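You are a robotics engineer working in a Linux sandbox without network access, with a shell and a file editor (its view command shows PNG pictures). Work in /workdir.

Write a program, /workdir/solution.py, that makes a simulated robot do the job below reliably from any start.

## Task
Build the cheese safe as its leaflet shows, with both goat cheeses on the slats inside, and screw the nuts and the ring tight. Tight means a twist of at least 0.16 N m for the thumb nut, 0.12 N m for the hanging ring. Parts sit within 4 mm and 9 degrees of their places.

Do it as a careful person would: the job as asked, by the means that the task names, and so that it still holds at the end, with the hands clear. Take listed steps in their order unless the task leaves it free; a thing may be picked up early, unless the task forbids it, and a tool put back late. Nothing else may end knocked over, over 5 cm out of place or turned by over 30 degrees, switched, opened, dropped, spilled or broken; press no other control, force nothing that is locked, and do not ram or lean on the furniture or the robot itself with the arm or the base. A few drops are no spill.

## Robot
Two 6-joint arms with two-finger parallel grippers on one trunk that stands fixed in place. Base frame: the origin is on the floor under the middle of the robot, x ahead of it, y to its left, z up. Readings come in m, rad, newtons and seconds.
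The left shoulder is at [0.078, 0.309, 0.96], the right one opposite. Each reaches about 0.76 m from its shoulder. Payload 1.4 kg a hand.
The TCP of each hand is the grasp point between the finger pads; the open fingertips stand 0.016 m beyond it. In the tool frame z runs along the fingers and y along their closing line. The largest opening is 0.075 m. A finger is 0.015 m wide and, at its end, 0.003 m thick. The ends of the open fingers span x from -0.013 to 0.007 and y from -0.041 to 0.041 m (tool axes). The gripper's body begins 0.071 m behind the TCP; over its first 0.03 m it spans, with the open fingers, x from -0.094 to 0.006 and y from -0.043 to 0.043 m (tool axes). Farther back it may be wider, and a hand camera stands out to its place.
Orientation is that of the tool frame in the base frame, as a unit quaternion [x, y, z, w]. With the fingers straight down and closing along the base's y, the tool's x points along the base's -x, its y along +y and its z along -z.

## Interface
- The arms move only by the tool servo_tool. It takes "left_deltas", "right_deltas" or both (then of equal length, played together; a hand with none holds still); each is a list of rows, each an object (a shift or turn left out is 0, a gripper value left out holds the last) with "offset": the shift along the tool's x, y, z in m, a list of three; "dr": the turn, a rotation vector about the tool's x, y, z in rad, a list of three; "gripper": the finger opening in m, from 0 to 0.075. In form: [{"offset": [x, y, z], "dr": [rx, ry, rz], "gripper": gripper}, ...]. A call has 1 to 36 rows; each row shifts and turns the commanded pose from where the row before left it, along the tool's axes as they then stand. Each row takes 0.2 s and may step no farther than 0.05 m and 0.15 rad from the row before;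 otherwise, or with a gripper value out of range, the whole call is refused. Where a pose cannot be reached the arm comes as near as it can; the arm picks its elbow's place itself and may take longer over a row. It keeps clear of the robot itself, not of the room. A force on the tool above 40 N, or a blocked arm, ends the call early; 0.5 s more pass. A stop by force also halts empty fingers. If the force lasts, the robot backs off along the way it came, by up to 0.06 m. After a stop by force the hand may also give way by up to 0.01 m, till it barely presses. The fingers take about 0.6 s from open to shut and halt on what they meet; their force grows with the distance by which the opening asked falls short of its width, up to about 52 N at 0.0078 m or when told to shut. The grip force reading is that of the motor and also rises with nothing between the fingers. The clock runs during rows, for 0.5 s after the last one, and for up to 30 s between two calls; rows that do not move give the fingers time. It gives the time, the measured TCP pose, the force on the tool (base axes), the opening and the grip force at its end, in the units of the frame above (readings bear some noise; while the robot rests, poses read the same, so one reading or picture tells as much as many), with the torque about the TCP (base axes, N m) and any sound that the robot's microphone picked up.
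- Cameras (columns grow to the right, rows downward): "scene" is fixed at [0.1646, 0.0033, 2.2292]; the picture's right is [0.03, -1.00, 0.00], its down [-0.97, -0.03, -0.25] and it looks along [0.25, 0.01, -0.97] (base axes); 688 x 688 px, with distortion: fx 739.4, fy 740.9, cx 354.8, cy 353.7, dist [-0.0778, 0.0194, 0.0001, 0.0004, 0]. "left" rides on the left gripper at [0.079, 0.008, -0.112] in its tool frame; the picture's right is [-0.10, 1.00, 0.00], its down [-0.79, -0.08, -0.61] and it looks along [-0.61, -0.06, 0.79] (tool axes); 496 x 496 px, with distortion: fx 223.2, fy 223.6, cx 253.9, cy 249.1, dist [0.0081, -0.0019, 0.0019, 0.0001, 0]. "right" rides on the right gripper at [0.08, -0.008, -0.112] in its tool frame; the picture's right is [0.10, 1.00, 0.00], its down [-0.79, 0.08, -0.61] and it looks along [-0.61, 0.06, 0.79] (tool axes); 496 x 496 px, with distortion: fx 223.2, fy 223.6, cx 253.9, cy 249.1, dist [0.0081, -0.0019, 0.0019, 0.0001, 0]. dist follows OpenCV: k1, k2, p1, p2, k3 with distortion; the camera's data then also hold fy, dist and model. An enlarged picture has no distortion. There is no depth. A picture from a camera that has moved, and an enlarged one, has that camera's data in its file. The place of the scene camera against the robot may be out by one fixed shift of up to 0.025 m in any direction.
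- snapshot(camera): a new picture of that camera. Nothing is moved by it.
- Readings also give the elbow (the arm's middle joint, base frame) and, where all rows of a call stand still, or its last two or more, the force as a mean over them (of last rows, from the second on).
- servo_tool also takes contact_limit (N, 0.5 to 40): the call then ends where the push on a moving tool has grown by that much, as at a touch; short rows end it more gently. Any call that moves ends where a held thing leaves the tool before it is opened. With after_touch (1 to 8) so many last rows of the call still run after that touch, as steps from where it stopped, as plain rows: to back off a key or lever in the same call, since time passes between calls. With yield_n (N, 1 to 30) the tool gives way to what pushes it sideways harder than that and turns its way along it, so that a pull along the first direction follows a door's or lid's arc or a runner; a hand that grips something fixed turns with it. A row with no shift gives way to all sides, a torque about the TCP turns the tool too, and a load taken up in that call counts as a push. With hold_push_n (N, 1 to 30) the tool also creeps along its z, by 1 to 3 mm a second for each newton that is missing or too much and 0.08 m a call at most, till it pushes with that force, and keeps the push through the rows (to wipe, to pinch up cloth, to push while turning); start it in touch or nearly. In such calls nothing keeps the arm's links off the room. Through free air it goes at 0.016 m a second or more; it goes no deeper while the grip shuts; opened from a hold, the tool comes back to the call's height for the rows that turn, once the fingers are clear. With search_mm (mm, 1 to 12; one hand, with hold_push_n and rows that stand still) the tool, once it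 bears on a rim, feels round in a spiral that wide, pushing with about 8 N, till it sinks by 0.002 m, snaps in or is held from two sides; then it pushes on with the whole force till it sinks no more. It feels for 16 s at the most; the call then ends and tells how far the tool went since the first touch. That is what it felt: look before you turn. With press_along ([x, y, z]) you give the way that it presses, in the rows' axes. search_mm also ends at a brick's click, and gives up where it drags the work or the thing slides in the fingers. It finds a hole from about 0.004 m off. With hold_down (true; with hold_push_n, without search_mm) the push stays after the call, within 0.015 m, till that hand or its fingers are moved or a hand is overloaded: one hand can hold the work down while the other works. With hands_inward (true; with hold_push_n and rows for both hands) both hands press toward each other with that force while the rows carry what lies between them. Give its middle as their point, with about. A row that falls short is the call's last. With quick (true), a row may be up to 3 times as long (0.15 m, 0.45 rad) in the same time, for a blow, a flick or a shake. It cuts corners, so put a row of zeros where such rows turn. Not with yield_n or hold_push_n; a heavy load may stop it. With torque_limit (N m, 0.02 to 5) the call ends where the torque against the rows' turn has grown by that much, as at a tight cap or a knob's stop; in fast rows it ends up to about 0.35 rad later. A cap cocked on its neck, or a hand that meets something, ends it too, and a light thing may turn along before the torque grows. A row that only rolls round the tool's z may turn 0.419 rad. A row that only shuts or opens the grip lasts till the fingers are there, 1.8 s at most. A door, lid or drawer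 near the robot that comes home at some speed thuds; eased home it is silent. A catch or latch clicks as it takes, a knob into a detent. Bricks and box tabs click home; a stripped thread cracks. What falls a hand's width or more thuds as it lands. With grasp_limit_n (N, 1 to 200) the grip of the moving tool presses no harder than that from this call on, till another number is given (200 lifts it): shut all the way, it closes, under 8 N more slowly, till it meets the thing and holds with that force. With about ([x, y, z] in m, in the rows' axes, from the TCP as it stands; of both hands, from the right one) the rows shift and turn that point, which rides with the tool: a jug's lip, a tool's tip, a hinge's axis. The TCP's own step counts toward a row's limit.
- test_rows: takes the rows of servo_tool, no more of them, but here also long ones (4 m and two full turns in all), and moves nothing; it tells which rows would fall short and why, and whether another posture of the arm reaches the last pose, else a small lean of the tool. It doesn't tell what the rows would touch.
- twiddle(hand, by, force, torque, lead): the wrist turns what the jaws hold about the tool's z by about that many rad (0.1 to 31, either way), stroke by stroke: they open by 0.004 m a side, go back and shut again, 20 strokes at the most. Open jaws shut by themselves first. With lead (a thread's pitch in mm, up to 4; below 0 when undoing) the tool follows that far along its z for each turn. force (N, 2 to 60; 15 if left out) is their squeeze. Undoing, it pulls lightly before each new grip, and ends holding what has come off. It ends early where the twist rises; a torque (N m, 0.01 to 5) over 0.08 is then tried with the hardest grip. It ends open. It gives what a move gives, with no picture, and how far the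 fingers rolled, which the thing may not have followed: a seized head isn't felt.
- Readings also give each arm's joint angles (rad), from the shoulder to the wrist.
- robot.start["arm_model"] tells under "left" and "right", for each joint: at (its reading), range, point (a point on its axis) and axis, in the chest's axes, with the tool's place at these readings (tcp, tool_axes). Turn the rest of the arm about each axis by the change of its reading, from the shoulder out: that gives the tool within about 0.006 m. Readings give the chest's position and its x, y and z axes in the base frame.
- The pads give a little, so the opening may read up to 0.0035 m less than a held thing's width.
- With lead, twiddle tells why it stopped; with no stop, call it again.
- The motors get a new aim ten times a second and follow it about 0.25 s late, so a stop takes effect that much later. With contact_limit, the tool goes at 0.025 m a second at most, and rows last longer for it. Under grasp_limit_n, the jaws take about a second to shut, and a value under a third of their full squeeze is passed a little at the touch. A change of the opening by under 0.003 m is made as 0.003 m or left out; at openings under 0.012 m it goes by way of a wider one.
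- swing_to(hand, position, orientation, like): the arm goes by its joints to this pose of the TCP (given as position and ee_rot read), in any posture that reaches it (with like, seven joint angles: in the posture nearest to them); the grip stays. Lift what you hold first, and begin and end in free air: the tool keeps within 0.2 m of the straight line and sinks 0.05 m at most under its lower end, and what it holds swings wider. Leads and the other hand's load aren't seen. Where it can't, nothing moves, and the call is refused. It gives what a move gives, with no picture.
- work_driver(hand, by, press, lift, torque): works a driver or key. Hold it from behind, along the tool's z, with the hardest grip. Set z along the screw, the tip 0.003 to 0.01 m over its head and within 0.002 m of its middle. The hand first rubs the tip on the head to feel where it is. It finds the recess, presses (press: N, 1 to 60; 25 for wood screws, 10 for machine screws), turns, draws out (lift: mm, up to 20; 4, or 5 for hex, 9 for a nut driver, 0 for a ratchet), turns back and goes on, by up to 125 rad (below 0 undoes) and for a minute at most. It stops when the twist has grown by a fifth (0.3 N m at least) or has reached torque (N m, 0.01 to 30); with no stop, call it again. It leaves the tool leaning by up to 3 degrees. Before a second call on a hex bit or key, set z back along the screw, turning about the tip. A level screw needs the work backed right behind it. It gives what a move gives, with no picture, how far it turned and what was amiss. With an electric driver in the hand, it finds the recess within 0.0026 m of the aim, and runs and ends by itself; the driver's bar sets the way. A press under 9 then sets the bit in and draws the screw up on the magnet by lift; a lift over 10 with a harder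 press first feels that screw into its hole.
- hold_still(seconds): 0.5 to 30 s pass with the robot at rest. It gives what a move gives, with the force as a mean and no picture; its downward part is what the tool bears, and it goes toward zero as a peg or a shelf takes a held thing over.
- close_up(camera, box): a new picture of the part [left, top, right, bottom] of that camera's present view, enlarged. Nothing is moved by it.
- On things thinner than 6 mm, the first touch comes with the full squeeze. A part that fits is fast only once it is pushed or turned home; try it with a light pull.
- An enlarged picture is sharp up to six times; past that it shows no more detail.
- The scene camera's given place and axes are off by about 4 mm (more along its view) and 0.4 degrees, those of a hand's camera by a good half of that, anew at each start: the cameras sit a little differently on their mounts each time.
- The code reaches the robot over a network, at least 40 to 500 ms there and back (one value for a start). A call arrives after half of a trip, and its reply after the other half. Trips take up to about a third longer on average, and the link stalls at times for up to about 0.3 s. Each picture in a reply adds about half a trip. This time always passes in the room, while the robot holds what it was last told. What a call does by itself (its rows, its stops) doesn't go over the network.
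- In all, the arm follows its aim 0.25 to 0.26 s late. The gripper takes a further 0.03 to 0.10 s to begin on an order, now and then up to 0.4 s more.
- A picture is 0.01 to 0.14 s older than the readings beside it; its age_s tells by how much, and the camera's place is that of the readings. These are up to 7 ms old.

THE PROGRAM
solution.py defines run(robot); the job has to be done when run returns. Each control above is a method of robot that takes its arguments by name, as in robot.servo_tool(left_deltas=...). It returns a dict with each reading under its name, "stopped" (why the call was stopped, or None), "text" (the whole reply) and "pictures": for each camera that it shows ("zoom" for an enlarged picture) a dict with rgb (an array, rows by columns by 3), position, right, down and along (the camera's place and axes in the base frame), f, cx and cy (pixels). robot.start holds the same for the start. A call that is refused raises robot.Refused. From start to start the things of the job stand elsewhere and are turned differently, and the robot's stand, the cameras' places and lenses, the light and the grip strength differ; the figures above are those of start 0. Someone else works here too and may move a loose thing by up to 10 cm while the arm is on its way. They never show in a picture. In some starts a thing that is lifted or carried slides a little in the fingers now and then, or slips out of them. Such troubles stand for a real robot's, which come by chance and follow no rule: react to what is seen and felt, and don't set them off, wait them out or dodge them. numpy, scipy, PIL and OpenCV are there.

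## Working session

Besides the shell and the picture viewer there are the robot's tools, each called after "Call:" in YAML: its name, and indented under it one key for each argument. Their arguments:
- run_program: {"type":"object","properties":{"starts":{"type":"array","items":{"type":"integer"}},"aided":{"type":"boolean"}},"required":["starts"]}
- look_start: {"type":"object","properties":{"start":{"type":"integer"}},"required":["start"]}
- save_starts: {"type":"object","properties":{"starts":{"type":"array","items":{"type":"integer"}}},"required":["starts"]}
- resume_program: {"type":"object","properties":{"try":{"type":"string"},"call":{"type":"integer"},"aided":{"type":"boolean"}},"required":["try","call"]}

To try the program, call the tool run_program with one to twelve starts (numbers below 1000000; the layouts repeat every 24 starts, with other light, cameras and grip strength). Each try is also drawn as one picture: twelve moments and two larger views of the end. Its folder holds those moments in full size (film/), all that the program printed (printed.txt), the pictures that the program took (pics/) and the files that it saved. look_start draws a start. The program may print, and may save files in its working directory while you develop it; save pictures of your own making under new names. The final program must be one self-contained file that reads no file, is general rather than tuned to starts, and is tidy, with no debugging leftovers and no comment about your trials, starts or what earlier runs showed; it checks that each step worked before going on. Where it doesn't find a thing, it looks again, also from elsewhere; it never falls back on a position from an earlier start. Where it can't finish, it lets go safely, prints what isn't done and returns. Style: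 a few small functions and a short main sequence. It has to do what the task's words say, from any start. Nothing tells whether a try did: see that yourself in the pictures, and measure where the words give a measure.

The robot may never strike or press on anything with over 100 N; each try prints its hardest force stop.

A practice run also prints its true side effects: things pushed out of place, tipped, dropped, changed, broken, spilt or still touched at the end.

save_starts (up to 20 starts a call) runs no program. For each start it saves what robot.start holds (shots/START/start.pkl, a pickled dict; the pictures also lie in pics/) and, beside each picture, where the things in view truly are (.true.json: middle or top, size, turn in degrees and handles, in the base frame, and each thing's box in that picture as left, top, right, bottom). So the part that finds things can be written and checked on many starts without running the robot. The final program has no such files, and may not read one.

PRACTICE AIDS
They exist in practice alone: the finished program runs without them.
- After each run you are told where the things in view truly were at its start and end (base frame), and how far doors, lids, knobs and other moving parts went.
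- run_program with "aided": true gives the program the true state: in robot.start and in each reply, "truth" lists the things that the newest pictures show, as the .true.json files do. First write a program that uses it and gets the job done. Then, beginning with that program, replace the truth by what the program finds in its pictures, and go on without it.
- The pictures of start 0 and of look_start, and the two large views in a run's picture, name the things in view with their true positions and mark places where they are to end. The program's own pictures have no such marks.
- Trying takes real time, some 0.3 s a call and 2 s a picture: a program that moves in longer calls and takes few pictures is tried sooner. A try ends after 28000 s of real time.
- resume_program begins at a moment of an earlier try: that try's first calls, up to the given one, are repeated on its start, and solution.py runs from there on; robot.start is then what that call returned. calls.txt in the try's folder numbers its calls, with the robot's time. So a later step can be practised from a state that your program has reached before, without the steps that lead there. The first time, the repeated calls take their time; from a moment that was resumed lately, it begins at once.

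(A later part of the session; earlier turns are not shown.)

View /workdir/tmp/a.png

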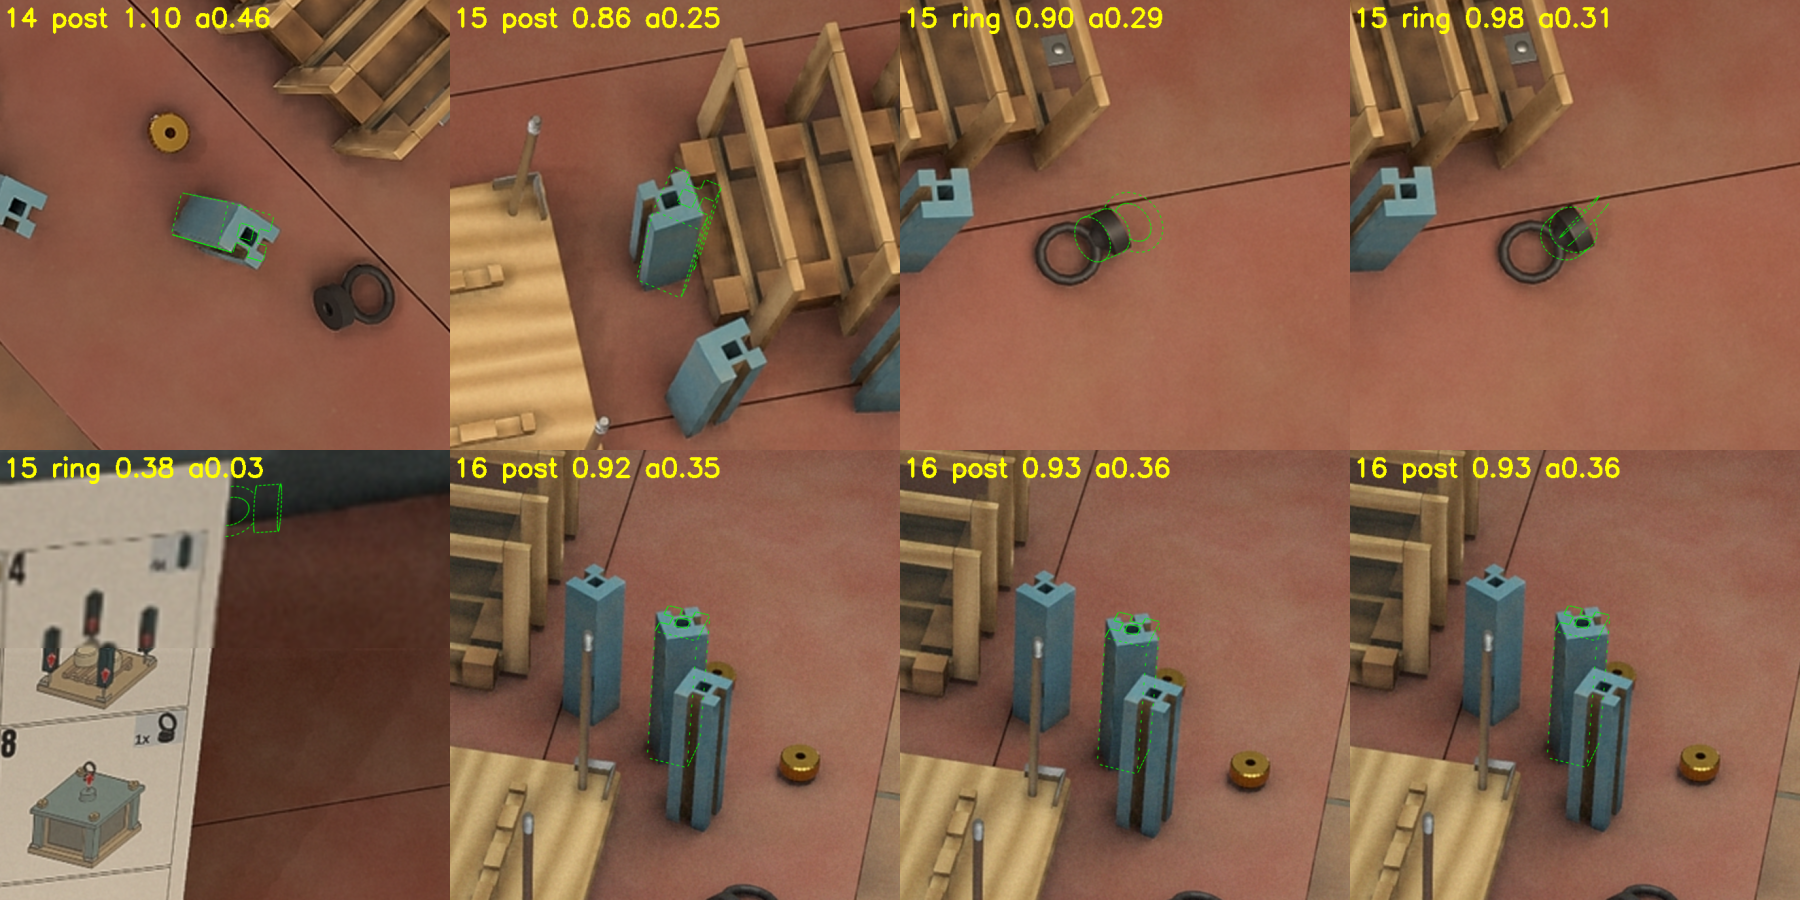

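```bash
cd /workdir; ls; wc -l src/*.py; cat build.sh; cat devhead.py; cat m1.py; cat ed.py; cat rv.py; cat dbg.sh
```

```text
__pycache__
build.sh
dbg.sh
dev.py
devhead.py
e1.py
e2.py
e3.py
e4.py
e5.py
e6.py
ed.py
explib.py
kin.py
m1.py
m2.py
mk.sh
mont.py
pics
runs
rv.py
shots
solution.py
src
start0
tmp
tools.py
  204 src/a_geom.py
  262 src/b_shapes.py
  309 src/c_vision.py
  131 src/d_arm.py
  134 src/e_find.py
  113 src/f_ways.py
  135 src/g_grips.py
  155 src/h_cell.py
   65 src/i_survey.py
  172 src/j_carry.py
   71 src/k_base.py
   34 src/y_job.py
    6 src/z_main.py
 1791 total
#!/bin/bash
# build.sh devmain.py  -> development solution.py
cd /workdir; cat src/[a-y]_*.py devhead.py "$@" > solution.py; python3 -m py_compile solution.py && echo built
import pickle, time, os, sys, traceback
np.set_printoptions(precision=1, suppress=True, linewidth=170)
class Counted:
    def __init__(s, robot, n=0): s.r, s.n, s.t, s.truth = robot, n, 0, None; s.start, s.Refused = robot.start, robot.Refused
    def __getattr__(s, name):
        def call(**k):
            r = getattr(s.r, name)(**k); s.n += 1; s.t = r.get('time_s', s.t); s.last = r
            if r.get('truth'): s.truth = r['truth']
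            return r
        return call
DEV = SimpleNamespace(robot=None, t0=time.time(), log=None, cell=None)
def dev_overlay(view, bodies, allb):
    im = np.ascontiguousarray(view.rgb).copy()
    for b in bodies:
        if not len(b.shape.marks) or not in_view(view, b): continue
        n, pix, nor, s = visible_marks(view, b, allb)
        for u, nn in zip(pix, nor):
            t = np.array([nn[1], -nn[0]]) * 1.5
            cv2.line(im, tuple(int(v * 16) for v in u - t), tuple(int(v * 16) for v in u + t), (0, 255, 0), 1, cv2.LINE_AA, 4)
    return im
def dump_state(cell):
    fr = cell.belief.frames; num = lambda f: None if f is None else fr.index(f)
    return dict(P=cell.belief.P.copy(), edge=cell.edge, things=[num(b) for b in cell.things], kept=[b.T for b in cell.kept_free],
        frames=[dict(local=f.local, parent=num(f.parent), kind=getattr(f, 'kind', None), held=num(getattr(f, 'held', None)), nominal=getattr(f, 'nominal', None),
                     **{k: getattr(f, k) for k in ('seat', 'merit', 'grooves', 'white', 'errors', 'read_q', 'reading', 'aim', 'gap', 'width', 'force', 'tight') if hasattr(f, k)}) for f in fr])
def load_state(cell, st):
    B = cell.belief
    while len(B.frames) < len(st['frames']):
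        cell.stock.append(B.add(Body('panel', np.eye(4)), spread(1, 1)))
        for b in cell.stock:
            if b.kind == 'rack': b.shape = EMPTY_RACK
    fr = B.frames; get = lambda k: None if k is None else fr[k]
    B.P = st['P'].copy(); cell.floor.local = flat(st['edge'], 0); cell.things = [fr[k] for k in st['things']]
    cell.kept_free = [Body('room', T, shape=KEPT_FREE) for T in st['kept']]
    for f, d in zip(fr, st['frames']):
        vars(f).update({k: v for k, v in d.items() if k not in ('parent', 'held', 'kind', 'nominal')}); f.parent = get(d['parent'])
        if isinstance(f, Camera): f.nominal = d['nominal']
        if isinstance(f, Arm):
            f.held = get(d['held']); f.terms = f.error_terms(f.read_q); f.hand.shape = hand_shape(round(f.gap / MM)); f.nudge(0)
def trace(tag, *a):
    if DEV.robot is None: return
    n = DEV.robot.n
    if DEV.log is None: DEV.log = open('log.txt', 'w'); os.makedirs('dbg', exist_ok=True)
    def fmt(x): return '%.3g' % x if isinstance(x, (float, np.floating)) else str(x)
    if tag == 'sent':
        rows, r = a
        a = [f"{arm.name[0]}{len(o)} F{np.round(arm.force).astype(int)} g{arm.gap*1e3:.1f}" for arm, o in rows.items()] + [r['stopped'] or '']
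        extra = [l for l in r['text'].split('\n') if 'sound' in l.lower() or 'hear' in l.lower() or 'micro' in l.lower()]
        a += extra
    if tag == 'before':
        pickle.dump((dump_state(a[0]), [v.camera.name for v in a[1]], [a[0].belief.frames.index(b) for b in a[2]]), open(f'dbg/pre{n}.pkl', 'wb')); return
    if tag == 'look':
        cell, views, subjects, scores, widen = a; allb = cell.bodies()
        ims = [cv2.resize(dev_overlay(v, cell.things, allb), (496, 496), interpolation=cv2.INTER_AREA) for v in views]
        cv2.imwrite(f'dbg/{n:04d}{"w" * os.path.exists(f"dbg/{n:04d}.jpg")}.jpg', np.hstack(ims)[..., ::-1])
        a = ['+'.join(v.camera.name[0] for v in views)] + ['%s %.2f' % (b.kind, -1 if s is None else s) for b, s in zip(subjects, scores)][:8] + ['W'] * widen
    if tag == 'trouble':
        pickle.dump(dump_state(DEV.cell), open(f'dbg/trouble{n}.pkl', 'wb'))
    if tag == 'step':
        pickle.dump(dump_state(a[0]), open(f'dbg/step{n}.pkl', 'wb')); a = a[1:]
    line = '%d t%.0f r%.0f %s %s' % (n, DEV.robot.t, time.time() - DEV.t0, tag, ' '.join(map(fmt, a)))
    DEV.log.write(line + '\n'); DEV.log.flush()
    if tag in ('trouble', 'end'): print(line[:200])
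def run(robot):
    DEV.robot = robot = Counted(robot); cell = DEV.cell = Cell(robot)
    try:
        first_survey(cell); trace('step', cell, 'surveyed', [b.kind for b in missing(cell)])
        persist(cell, bring_base); trace('step', cell, 'base', cell.base.p * 1e3)
        for kind in ('slat', 'cheese', 'post', 'panel', 'roof'):
            while open_seats(cell, kind):
                persist(cell, advance, kind); trace('step', cell, kind)
    except Exception as e:
        trace('trouble', repr(e)); DEV.log.write(traceback.format_exc()); DEV.log.flush()
    trace('end')
def sub(f,a,b,n=1):
    f='/workdir/src/'+f if '/' not in f else f
    s=open(f).read(); assert s.count(a)>=1,(f,a); assert n==0 or s.count(a)==n,(f,a,s.count(a)); open(f,'w').write(s.replace(a,b))
def redef(f,name,new):
    """replace top-level def/class `name`"""
    import ast
    f='/workdir/src/'+f; s=open(f).read(); L=s.split('\n'); nodes=ast.parse(s).body
    for part in name.split('.'):
        node=[n for n in nodes if getattr(n,'name',None)==part][0]; nodes=node.body
    a=min([node.lineno]+[d.lineno for d in node.decorator_list])-1
    open(f,'w').write('\n'.join(L[:a]+new.strip('\n').split('\n')+L[node.end_lineno:]))
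# offline access to a run: exec(open('/workdir/rv.py').read()); cell,views,subjects=reopen(run,n)
exec(open('/workdir/dev.py').read()); _t=trace; exec(open('/workdir/devhead.py').read()); trace=_t
def new_cell(run): return Cell(SimpleNamespace(start=pickle.load(open(f'/workdir/shots/{int(run.split("start")[1])%24}/start.pkl','rb'))))
def picfile(run,n):
    run=run if run.startswith('/') else f'/workdir/runs/{run}'
    calls=[int(l.split()[0]) for l in open(f'{run}/calls.txt') if 'close_up' in l]
    pics=sorted(glob.glob(f'{run}/pics/*_zoom.png'),key=lambda f:int(os.path.basename(f).split('_')[0]))
    return dict(zip(calls[::-1],pics[::-1]))[n]
def reopen(run,n):
    run=glob.glob(f'/workdir/runs/{run}')[0]; cell=new_cell(run)
    if os.path.exists(f'{run}/dbg/pre{n}.pkl'):
        st,names,subs=pickle.load(open(f'{run}/dbg/pre{n}.pkl','rb')); load_state(cell,st)
        cams={c.name:c for c in [cell.scene]+[a.camera for a in cell.arms]}
        views=[View(loadpic(picfile(run,n-len(names)+1+k)),cams[c]) for k,c in enumerate(names)]
        return cell,views,[cell.belief.frames[k] for k in subs]
    load_state(cell,pickle.load(open(f'{run}/dbg/step{n}.pkl','rb'))); return cell,None,None
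#!/bin/bash
# dbg.sh run cols n1 n2 ... -> tmp/a.png from overlay jpgs
cd /workdir; python3 - "$@" <<'P'
import sys,cv2,numpy as np,glob
run,cols=sys.argv[1],int(sys.argv[2]); T=[]
for n in sys.argv[3:]:
    r=run
    if ':' in n: r,n=n.split(':')
    im=cv2.imread(f'runs/{r}/dbg/{int(n.rstrip("w")):04d}{"w"*n.endswith("w")}.jpg')
    for k in range(im.shape[1]//496):
        t=im[:,k*496:k*496+496].copy(); cv2.putText(t,n,(5,22),0,.7,(0,255,255),2); T.append(t)
T+=[T[0]*0]*(-len(T)%cols)
cv2.imwrite('tmp/a.png',np.vstack([np.hstack(T[i:i+cols]) for i in range(0,len(T),cols)]))
P
```

```bash
cd /workdir; cat src/a_geom.py src/b_shapes.py
```

```text
"""Builds the cheese safe: slats, cheeses, posts, panels, roof, thumb nuts and hanging ring.

Every part has a small solid model. The models are fitted to the edges in the pictures, which gives
the true places of the parts and of the hands; grasps and ways are checked against the same models.
Lengths are in m, angles in rad, poses are 4 x 4 matrices in the robot's base frame.
"""
import functools
import itertools
from types import SimpleNamespace

import cv2
import numpy as np
from scipy.linalg import block_diag
from scipy.ndimage import distance_transform_edt
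from scipy.sparse.csgraph import dijkstra
from scipy.spatial import ConvexHull, cKDTree
from scipy.spatial.transform import Rotation

MM, DEG = 1e-3, np.pi / 180
EX, EY, EZ = np.eye(3)
TABLE_Z = 0.74
RANDOM = np.random.default_rng(1)


class Failed(Exception):
    """A step did not work."""


# ---------------------------------------------------------------- poses

def vec(*values):
    return np.array(values, float)


def unit(v):
    return v / np.maximum(np.linalg.norm(v, axis=-1, keepdims=True), 1e-12)


def wrap(angle, period=2 * np.pi):
    return (angle + period / 2) % period - period / 2


def rotation(v):
    return cv2.Rodrigues(np.array(v, float))[0]


def rotvec(R):
    return cv2.Rodrigues(np.array(R, float))[0].ravel()


def pose(p=(0, 0, 0), R=None):
    T = np.eye(4)
    T[:3, 3] = p
    if R is not None:
        T[:3, :3] = R
    return T


def turn(v, about=(0, 0, 0)):
    R = rotation(v)
    return pose(about - R @ about, R)


def flat(x, y, yaw=0.0, z=TABLE_Z):
    return pose((x, y, z), rotation(yaw * EZ))


def inverse(T):
    return np.linalg.inv(T)


def carry(T, points):
    return np.asarray(points) @ T[:3, :3].T + T[:3, 3]


def shifted(T, shift):
    moved = np.array(T)
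    moved[..., :3, 3] += shift
    return moved


def yaw_of(T):
    return np.arctan2(T[1, 0] - T[0, 1], T[0, 0] + T[1, 1])


def tilt_of(T):
    return np.arccos(np.clip(T[2, 2], -1, 1))


def difference(A, B):
    """Shift and turn from pose A to pose B, in A's axes."""
    D = inverse(A) @ B
    return np.r_[D[:3, 3], rotvec(D[:3, :3])]


def nudged(T, step):
    return T @ pose(step[:3], rotation(step[3:]))


def between(A, B, share):
    return nudged(A, share * difference(A, B))


def spread(shift_mm, turn_deg):
    return np.r_[np.ones(3) * shift_mm * MM, np.ones(3) * turn_deg * DEG]


def adjoint(T):
    """Takes a small shift and turn in T's axes to the same motion about the base frame's origin."""
    A = np.zeros((6, 6))
    A[:3, :3] = A[3:, 3:] = T[:3, :3]
    A[:3, 3:] = np.cross(T[:3, 3], T[:3, :3].T).T
    return A


# ---------------------------------------------------------------- what is known, and how well

class Frame:
    """A pose that may ride on another one. Its gain takes its entries in the filter to its own motion."""
    index, gain = None, np.eye(6)

    def __init__(self, local, parent=None):
        self.local, self.parent = local, parent

    @property
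    def T(self):
        return self.parent.T @ self.local if self.parent else self.local

    @property
    def p(self):
        return self.T[:3, 3]

    def nudge(self, step):
        self.local = nudged(self.local, step)


class Belief:
    """A Kalman filter over the cameras' mounts, the arms' errors and the places of all parts."""

    def __init__(self):
        self.frames, self.P = [], np.zeros((0, 0))

    def add(self, frame, doubt):
        frame.index = len(self.P) + np.arange(len(doubt))
        self.frames.append(frame)
        self.P = block_diag(self.P, np.diag(doubt ** 2))
        return frame

    def slope(self, frame):
        """How a frame moves with each entry of the filter."""
        S = np.zeros((6, len(self.P)))
        while frame:
            if frame.index is not None:
                S[:, frame.index] = adjoint(frame.T) @ frame.gain
            frame = frame.parent
        return S

    def nudge(self, step):
        for frame in self.frames:
            frame.nudge(step[frame.index])

    def loosen(self, frame, doubt, axes=np.eye(3)):
        """Adds doubt about a frame, given along the axes named."""
        M = block_diag(*[frame.T[:3, :3].T @ axes] * 2) * doubt
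        self.P[np.ix_(frame.index, frame.index)] += M @ M.T

    def fade(self, index, keep, doubt):
        self.P[index] *= np.reshape(keep, (-1, 1))
        self.P[:, index] *= keep
        self.P[index, index] += (1 - np.square(keep)) * doubt ** 2

    def put(self, frame, T, parent, doubt, axes=np.eye(3)):
        """Sets a frame anew and forgets what was known of it."""
        frame.local, frame.parent = inverse(parent.T) @ T if parent else T, parent
        self.fade(frame.index, 0.0, 0.0)
        self.loosen(frame, doubt, axes)

    def attach(self, frame, parent):
        """Lets a frame ride on another one from now on, and keeps what is known of it."""
        F, T = np.eye(len(self.P)), frame.T
        F[frame.index] = adjoint(inverse(T)) @ (self.slope(frame) - self.slope(parent))
        frame.local, frame.parent = inverse(parent.T) @ T if parent else T, parent
        self.P = F @ self.P @ F.T

    def relabel(self, frame, twist):
        """Turns a frame's axes; the thing itself stays as it is."""
        F = np.eye(len(self.P))
        F[np.ix_(frame.index, frame.index)] = adjoint(inverse(twist))
        frame.local, self.P = frame.local @ twist, F @ self.P @ F.T

    def doubt(self, frame, other, at):
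        """The doubt about one frame against another, in the axes of the pose at."""
        S = adjoint(inverse(at)) @ (self.slope(frame) - self.slope(other))
        return np.sqrt(np.abs(np.diag(S @ self.P @ S.T)))

    def state(self):
        return self.P.copy(), [dict(vars(frame)) for frame in self.frames]

    def restore(self, state):
        self.P = state[0].copy()
        for frame, values in zip(self.frames, state[1]):
            vars(frame).update(values)


# ---------------------------------------------------------------- shapes of the parts

TABLE, BLUE, WOOD, BRASS, CREAM, DARK, PAPER, OTHER = range(8)
SIGNS = (-1, 1)
CORNERS = [vec(x, y, 0) for x, y in ((1, 1), (-1, 1), (-1, -1), (1, -1))]
NOTCHES = vec(-1.5, -0.5, 0.5, 1.5) * 33.4 * MM


class Shape:
    """Convex solids (given in mm), and marks on the edges and outlines that a camera can find."""

    def __init__(self):
        self.blocks, self.drums, self.marks = [], [], []

    def hull(self, corners, colour):
        planes = ConvexHull(np.array(corners) * MM).equations * (1, 1, 1, -1)
        self.blocks.append((np.array(corners) * MM, np.unique(planes.round(6), axis=0), colour))

    def box(self, low, high, colour, edges=True):
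        low, high = np.minimum(low, high), np.maximum(low, high)
        planes = np.c_[np.r_[np.eye(3), -np.eye(3)], np.r_[high, -low] * MM]
        self.blocks.append((np.array(list(itertools.product(*zip(low, high)))) * MM, planes, colour))
        if edges:
            (x0, y0, z0), (x1, y1, z1) = low, high
            self.prism([(x0, y0), (x1, y0), (x1, y1), (x0, y1)], z0, z1)

    def prism(self, outline, z0, z1):
        for a, b in zip(outline, outline[1:] + outline[:1]):
            self.line((*a, z0), (*b, z0))
            self.line((*a, z1), (*b, z1))
            self.line((*a, z0), (*a, z1))

    def line(self, a, b, radius=0.0):
        a, b = vec(*a), vec(*b)
        length = np.linalg.norm(b - a)
        count = int(round(np.sqrt(length) * 1.3)) if length > 4.5 else 0
        for share in (np.arange(count) + 0.75) / (count + 0.5):
            self.mark(a + share * (b - a), unit(b - a), radius)

    def circle(self, middle, size, radius=0.0, axes=(EX, EY)):
        for angle in np.linspace(0, 2 * np.pi, 8 * int(np.ceil(np.sqrt(size) * 0.9)), endpoint=False):
            c, s = np.cos(angle), np.sin(angle)
            self.mark(middle + size * (c * axes[0] + s * axes[1]), c * axes[1] - s * axes[0], radius)

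    def mark(self, point, direction, radius):
        """A point on an edge, or with a radius on the axis of a round bar, whose two outlines count."""
        self.marks += [np.r_[point * MM, direction, side * radius * MM] for side in (SIGNS if radius else (0,))]

    def drum(self, x, y, radius, z0, z1, colour, rims=True):
        self.drums.append((vec(x, y, radius, z0, z1) * MM, colour))
        self.line((x, y, z0), (x, y, z1), radius)
        for z in (z0, z1) if rims else ():
            self.circle(vec(x, y, z), radius)

    def done(self, spacing=6 * MM):
        self.marks = np.array(self.marks).reshape(-1, 7)
        skins = [block_skin(corners, planes, spacing) for corners, planes, _ in self.blocks]
        self.skin = np.vstack(skins + [drum_skin(size, spacing) for size, _ in self.drums])
        self.low, self.high = self.skin.min(0), self.skin.max(0)
        self.middle, self.reach = (self.low + self.high) / 2, np.linalg.norm(self.high - self.low) / 2
        self.corners = self.skin[ConvexHull(self.skin).vertices]
        return self

    def distance(self, points):
        """About how far each point lies outside the shape; never too much."""
        gaps = [(planes[:, :3] @ points.T - planes[:, 3:]).max(0) for _, planes, _ in self.blocks]
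        for (x, y, radius, z0, z1), _ in self.drums:
            beyond = np.abs(points[:, 2] - (z0 + z1) / 2) - (z1 - z0) / 2
            gaps.append(np.maximum(np.hypot(points[:, 0] - x, points[:, 1] - y) - radius, beyond))
        return np.min(gaps, 0)

    def cast(self, origin, rays):
        """How far each ray runs till it meets the shape, and the colour there."""
        depth, colours = np.full(len(rays), np.inf), np.full(len(rays), OTHER)
        spans = [(block_span(planes, origin, rays), colour) for _, planes, colour in self.blocks]
        spans += [(drum_span(size, origin, rays), colour) for size, colour in self.drums]
        for (enter, leave), colour in spans:
            hit = (enter < leave) & (enter > 0) & (enter < depth)
            depth[hit], colours[hit] = enter[hit], colour
        return depth, colours


def steps(low, high, spacing):
    return np.linspace(low, high, int(np.ceil(np.linalg.norm(high - low) / spacing)) + 1)


def block_skin(corners, planes, spacing):
    grid = np.stack(np.meshgrid(*map(steps, corners.min(0), corners.max(0), [spacing] * 3)), -1).reshape(-1, 3)
    depth = (planes[:, 3] - grid @ planes[:, :3].T).min(1)
    return np.r_[corners, grid[(depth > -1e-5) & (depth < 0.55 * spacing)]]


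def drum_skin(size, spacing):
    x, y, radius, z0, z1 = size
    rings = [(radius, z) for z in steps(z0, z1, spacing)] + [(r, z1) for r in steps(0, radius, spacing)]
    return np.array([(x + r * np.cos(a), y + r * np.sin(a), z) for r, z in rings for a in steps(0, 2 * np.pi, spacing / max(r, spacing))])


def block_span(planes, origin, rays):
    slope = planes[:, :3] @ rays.T
    run = (planes[:, 3] - planes[:, :3] @ origin)[:, None] / np.where(slope == 0, 1e-12, slope)
    return np.where(slope < 0, run, -np.inf).max(0), np.where(slope >= 0, run, np.inf).min(0)


def drum_span(size, origin, rays):
    x, y, radius, z0, z1 = size
    off = origin[:2] - (x, y)
    a, b = np.maximum((rays[:, :2] ** 2).sum(1), 1e-12), rays[:, :2] @ off
    half = np.sqrt(np.maximum(b * b - a * (off @ off - radius ** 2), 0))
    caps = (vec(z0, z1) - origin[2])[:, None] / np.where(rays[:, 2] == 0, 1e-12, rays[:, 2])
    return np.maximum((-b - half) / a, caps.min(0)), np.minimum((-b + half) / a, caps.max(0))


def base_shape():
    s = Shape()
    s.box((-98.1, -98.1, 5.4), (98.1, 98.1, 19.4), WOOD)
    for x, y, _ in CORNERS:
        s.box((x * 70, y * 70, 0), (x * 86, y * 86, 5.4), OTHER, edges=False)
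        s.drum(x * 78.1, y * 78.1, 2.9, 20, 138, OTHER, rims=False)
        s.circle(vec(x * 78.1, y * 78.1, 139.8), 1.9)
        s.box((x * 92, y * 70, 20), (x * 95, y * 95, 29.7), OTHER, edges=False)
        s.box((x * 70, y * 92, 20), (x * 95, y * 95, 29.7), OTHER, edges=False)
        s.prism([(x * a, y * b) for a, b in ((95, 95), (70, 95), (70, 92), (92, 92), (92, 70), (95, 70))], 20, 29.7)
    ends = [-64] + [y / MM + side * 7.15 for y in NOTCHES for side in SIGNS] + [64]
    for side in SIGNS:
        s.box((side * 37.8, -64, 19.7), (side * 46.4, 64, 26.3), WOOD)
        for y0, y1 in zip(ends[::2], ends[1::2]):
            s.box((side * 37.8, y0, 26.3), (side * 46.4, y1, 29.6), WOOD)
    return s.done()


def post_shape():
    s = Shape()
    s.box((-13, -13, 0), (13, 13, 100), BLUE, edges=False)
    s.box((7, -4, -0.05), (13.05, 4, 100.05), WOOD, edges=False)
    s.box((-4, 7, -0.05), (4, 13.05, 100.05), WOOD, edges=False)
    s.box((-4, -4, -0.05), (4, 4, 100.05), OTHER, edges=False)
    s.prism([(-13, -13), (13, -13), (13, -4), (7, -4), (7, 4), (13, 4), (13, 13), (4, 13), (4, 7), (-4, 7), (-4, 13), (-13, 13)], 0, 100)
    s.prism([(-4, -4), (4, -4), (4, 4), (-4, 4)], 0, 100)
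    return s.done()


def panel_shape(places=((0, 0),)):
    s = Shape()
    for (y, z), side in itertools.product(places, SIGNS):
        s.box((side * 53.3, y - 3, z), (side * 69.5, y + 3, z + 99), WOOD, edges=False)
        s.box((-53.3, y - 3, z + 49.5 + side * 37.1), (53.3, y + 3, z + 49.5 + side * 49.5), WOOD, edges=False)
        for face in (y - 3, y + 3):
            s.line((side * 53.3, face, z + 12.4), (side * 53.3, face, z + 86.6))
            s.line((-53.3, face, z + 49.5 + side * 37.1), (53.3, face, z + 49.5 + side * 37.1))
    for y, z in places:
        s.box((-53.3, y - 0.3, z + 12.4), (53.3, y + 0.3, z + 86.6), OTHER, edges=False)
        s.prism([(-69.5, y - 3), (69.5, y - 3), (69.5, y + 3), (-69.5, y + 3)], z, z + 99)
    return s


def roof_shape():
    s = Shape()
    s.box((-98.2, -98.2, 0), (98.2, 98.2, 11.9), BLUE)
    s.drum(0, 0, 18.1, 12, 28.8, BLUE, rims=False)
    s.circle(vec(0, 0, 28.8), 17.6)
    s.drum(0, 0, 2.9, 29, 36.5, OTHER, rims=False)
    for corner in CORNERS:
        for z in (0, 11.9):
            s.circle(corner * 78.1 + z * EZ, 3.8)
    return s.done()


def ring_shape():
    s = Shape()
    s.drum(0, 0, 13, 0, 14.3, DARK)
    s.circle(vec(0, 0, 30.1), 14.7, 3.05, (EX, EZ))
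    for angle in np.arange(16) * np.pi / 8:
        middle = vec(14.7 * np.cos(angle), 0, 30.1 + 14.7 * np.sin(angle))
        s.box(middle - 2.4, middle + 2.4, DARK, edges=False)
    return s.done()


def slat_shape():
    s = Shape()
    s.box((-58, -6, 0), (58, 6, 12), WOOD)
    return s.done()


def cheese_shape():
    s = Shape()
    s.drum(0, 0, 28.2, 6, 26, CREAM, rims=False)
    s.drums.append((vec(0, 0, 27.2, 0, 31.4) * MM, CREAM))
    s.circle(vec(0, 0, 31.4), 27.2)
    s.circle(vec(0, 0, 2.5), 27.3)
    return s.done()


def nut_shape():
    s = Shape()
    s.drum(0, 0, 12.05, 4.2, 13, BRASS, rims=False)
    s.drum(0, 0, 8, 0, 4.2, BRASS, rims=False)
    s.circle(vec(0, 0, 4.2), 12.05)
    s.circle(vec(0, 0, 13.4), 11.7)
    s.circle(vec(0, 0, 13.8), 3.05)
    return s.done()


def rack_shape(s):
    s.box((-49, -97, 0), (49, 97, 4), WOOD, edges=False)
    ends = [-97] + [y + side * 4 for y, _ in RACK_SLOTS for side in SIGNS] + [97]
    for side, (y0, y1) in itertools.product(SIGNS, zip(ends[::2], ends[1::2])):
        s.box((side * 33, y0, 4), (side * 49, y1, 18), WOOD, edges=False)
    return s


def leaflet_shape():
    s = Shape()
    s.hull([(x + back, y, z) for x, z in ((-77, 0), (78, 268)) for y in (-215, 215) for back in (0, 12)], PAPER)
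    s.box((-70, -215, 0), (90, 215, 1), OTHER, edges=False)
    for side in SIGNS:
        s.line((-77, side * 215, 0), (78, side * 215, 268))
    s.line((-77, -215, 0), (-77, 215, 0))
    return s.done(15 * MM)


def block_shape(low, high, spacing=20 * MM):
    s = Shape()
    s.box(low, high, OTHER, edges=False)
    return s.done(spacing)


@functools.cache
def hand_shape(gap_mm):
    """The gripper in its tool frame, with its camera."""
    s = Shape()
    for side in SIGNS:
        finger = ((7, 0, 16), (-7, 0, 16), (7, 3, 16), (-7, 3, 16), (7, 0, -66), (-82, 0, -66), (7, 28, -66), (-82, 28, -66))
        s.hull([(x, side * (gap_mm / 2 + y), z) for x, y, z in finger], DARK)
    s.box((-94, -50, -98), (8, 50, -66), DARK, edges=False)
    s.drum(-44, 0, 36, -200, -98, DARK, rims=False)
    housing = [vec(80, y, -112) + up * vec(0.79, 0, 0.61) + ahead * vec(-0.61, 0, 0.79)
               for y in (-22, 22) for up in (-21, 21) for ahead in (-25, 1)]
    s.hull(housing, DARK)
    s.hull([(x, y, z) for y in (-15, 15) for x, z in ((-15, -150), (-15, -125), (66, -126), (85, -150))], DARK)
    return s.done(12 * MM)


RACK_SLOTS = [(y, 4) for y in (-75, -25, 25, 75)]
SHAPES = dict(base=base_shape(), post=post_shape(), panel=panel_shape().done(), roof=roof_shape(), ring=ring_shape(), slat=slat_shape(),
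              cheese=cheese_shape(), nut=nut_shape(), leaflet=leaflet_shape(), rack=rack_shape(panel_shape(RACK_SLOTS)).done())
EMPTY_RACK = rack_shape(Shape()).done()
LINKS = [block_shape((-45, -50, -50), (45, 50, 310)), block_shape((-95, -50, -45), (45, 50, 280)), block_shape((-42, -42, -35), (42, 42, 110))]
CHEST = block_shape((-120, -425, 840), (152, 425, 905))
KEPT_FREE = block_shape((-230, -140, 0), (230, 140, 1), 8 * MM)
FLOOR = block_shape((-1000, -2000, -5), (0, 2000, 0.1), 1.0)


class Body(Frame):
    """A part, or a piece of the robot, at its present place."""

    def __init__(self, kind, T, parent=None, shape=None):
        super().__init__(T, parent)
        self.kind, self.shape, self.seat = kind, shape or SHAPES[kind], None
        self.merit, self.grooves = 2.0, np.zeros(4)
```

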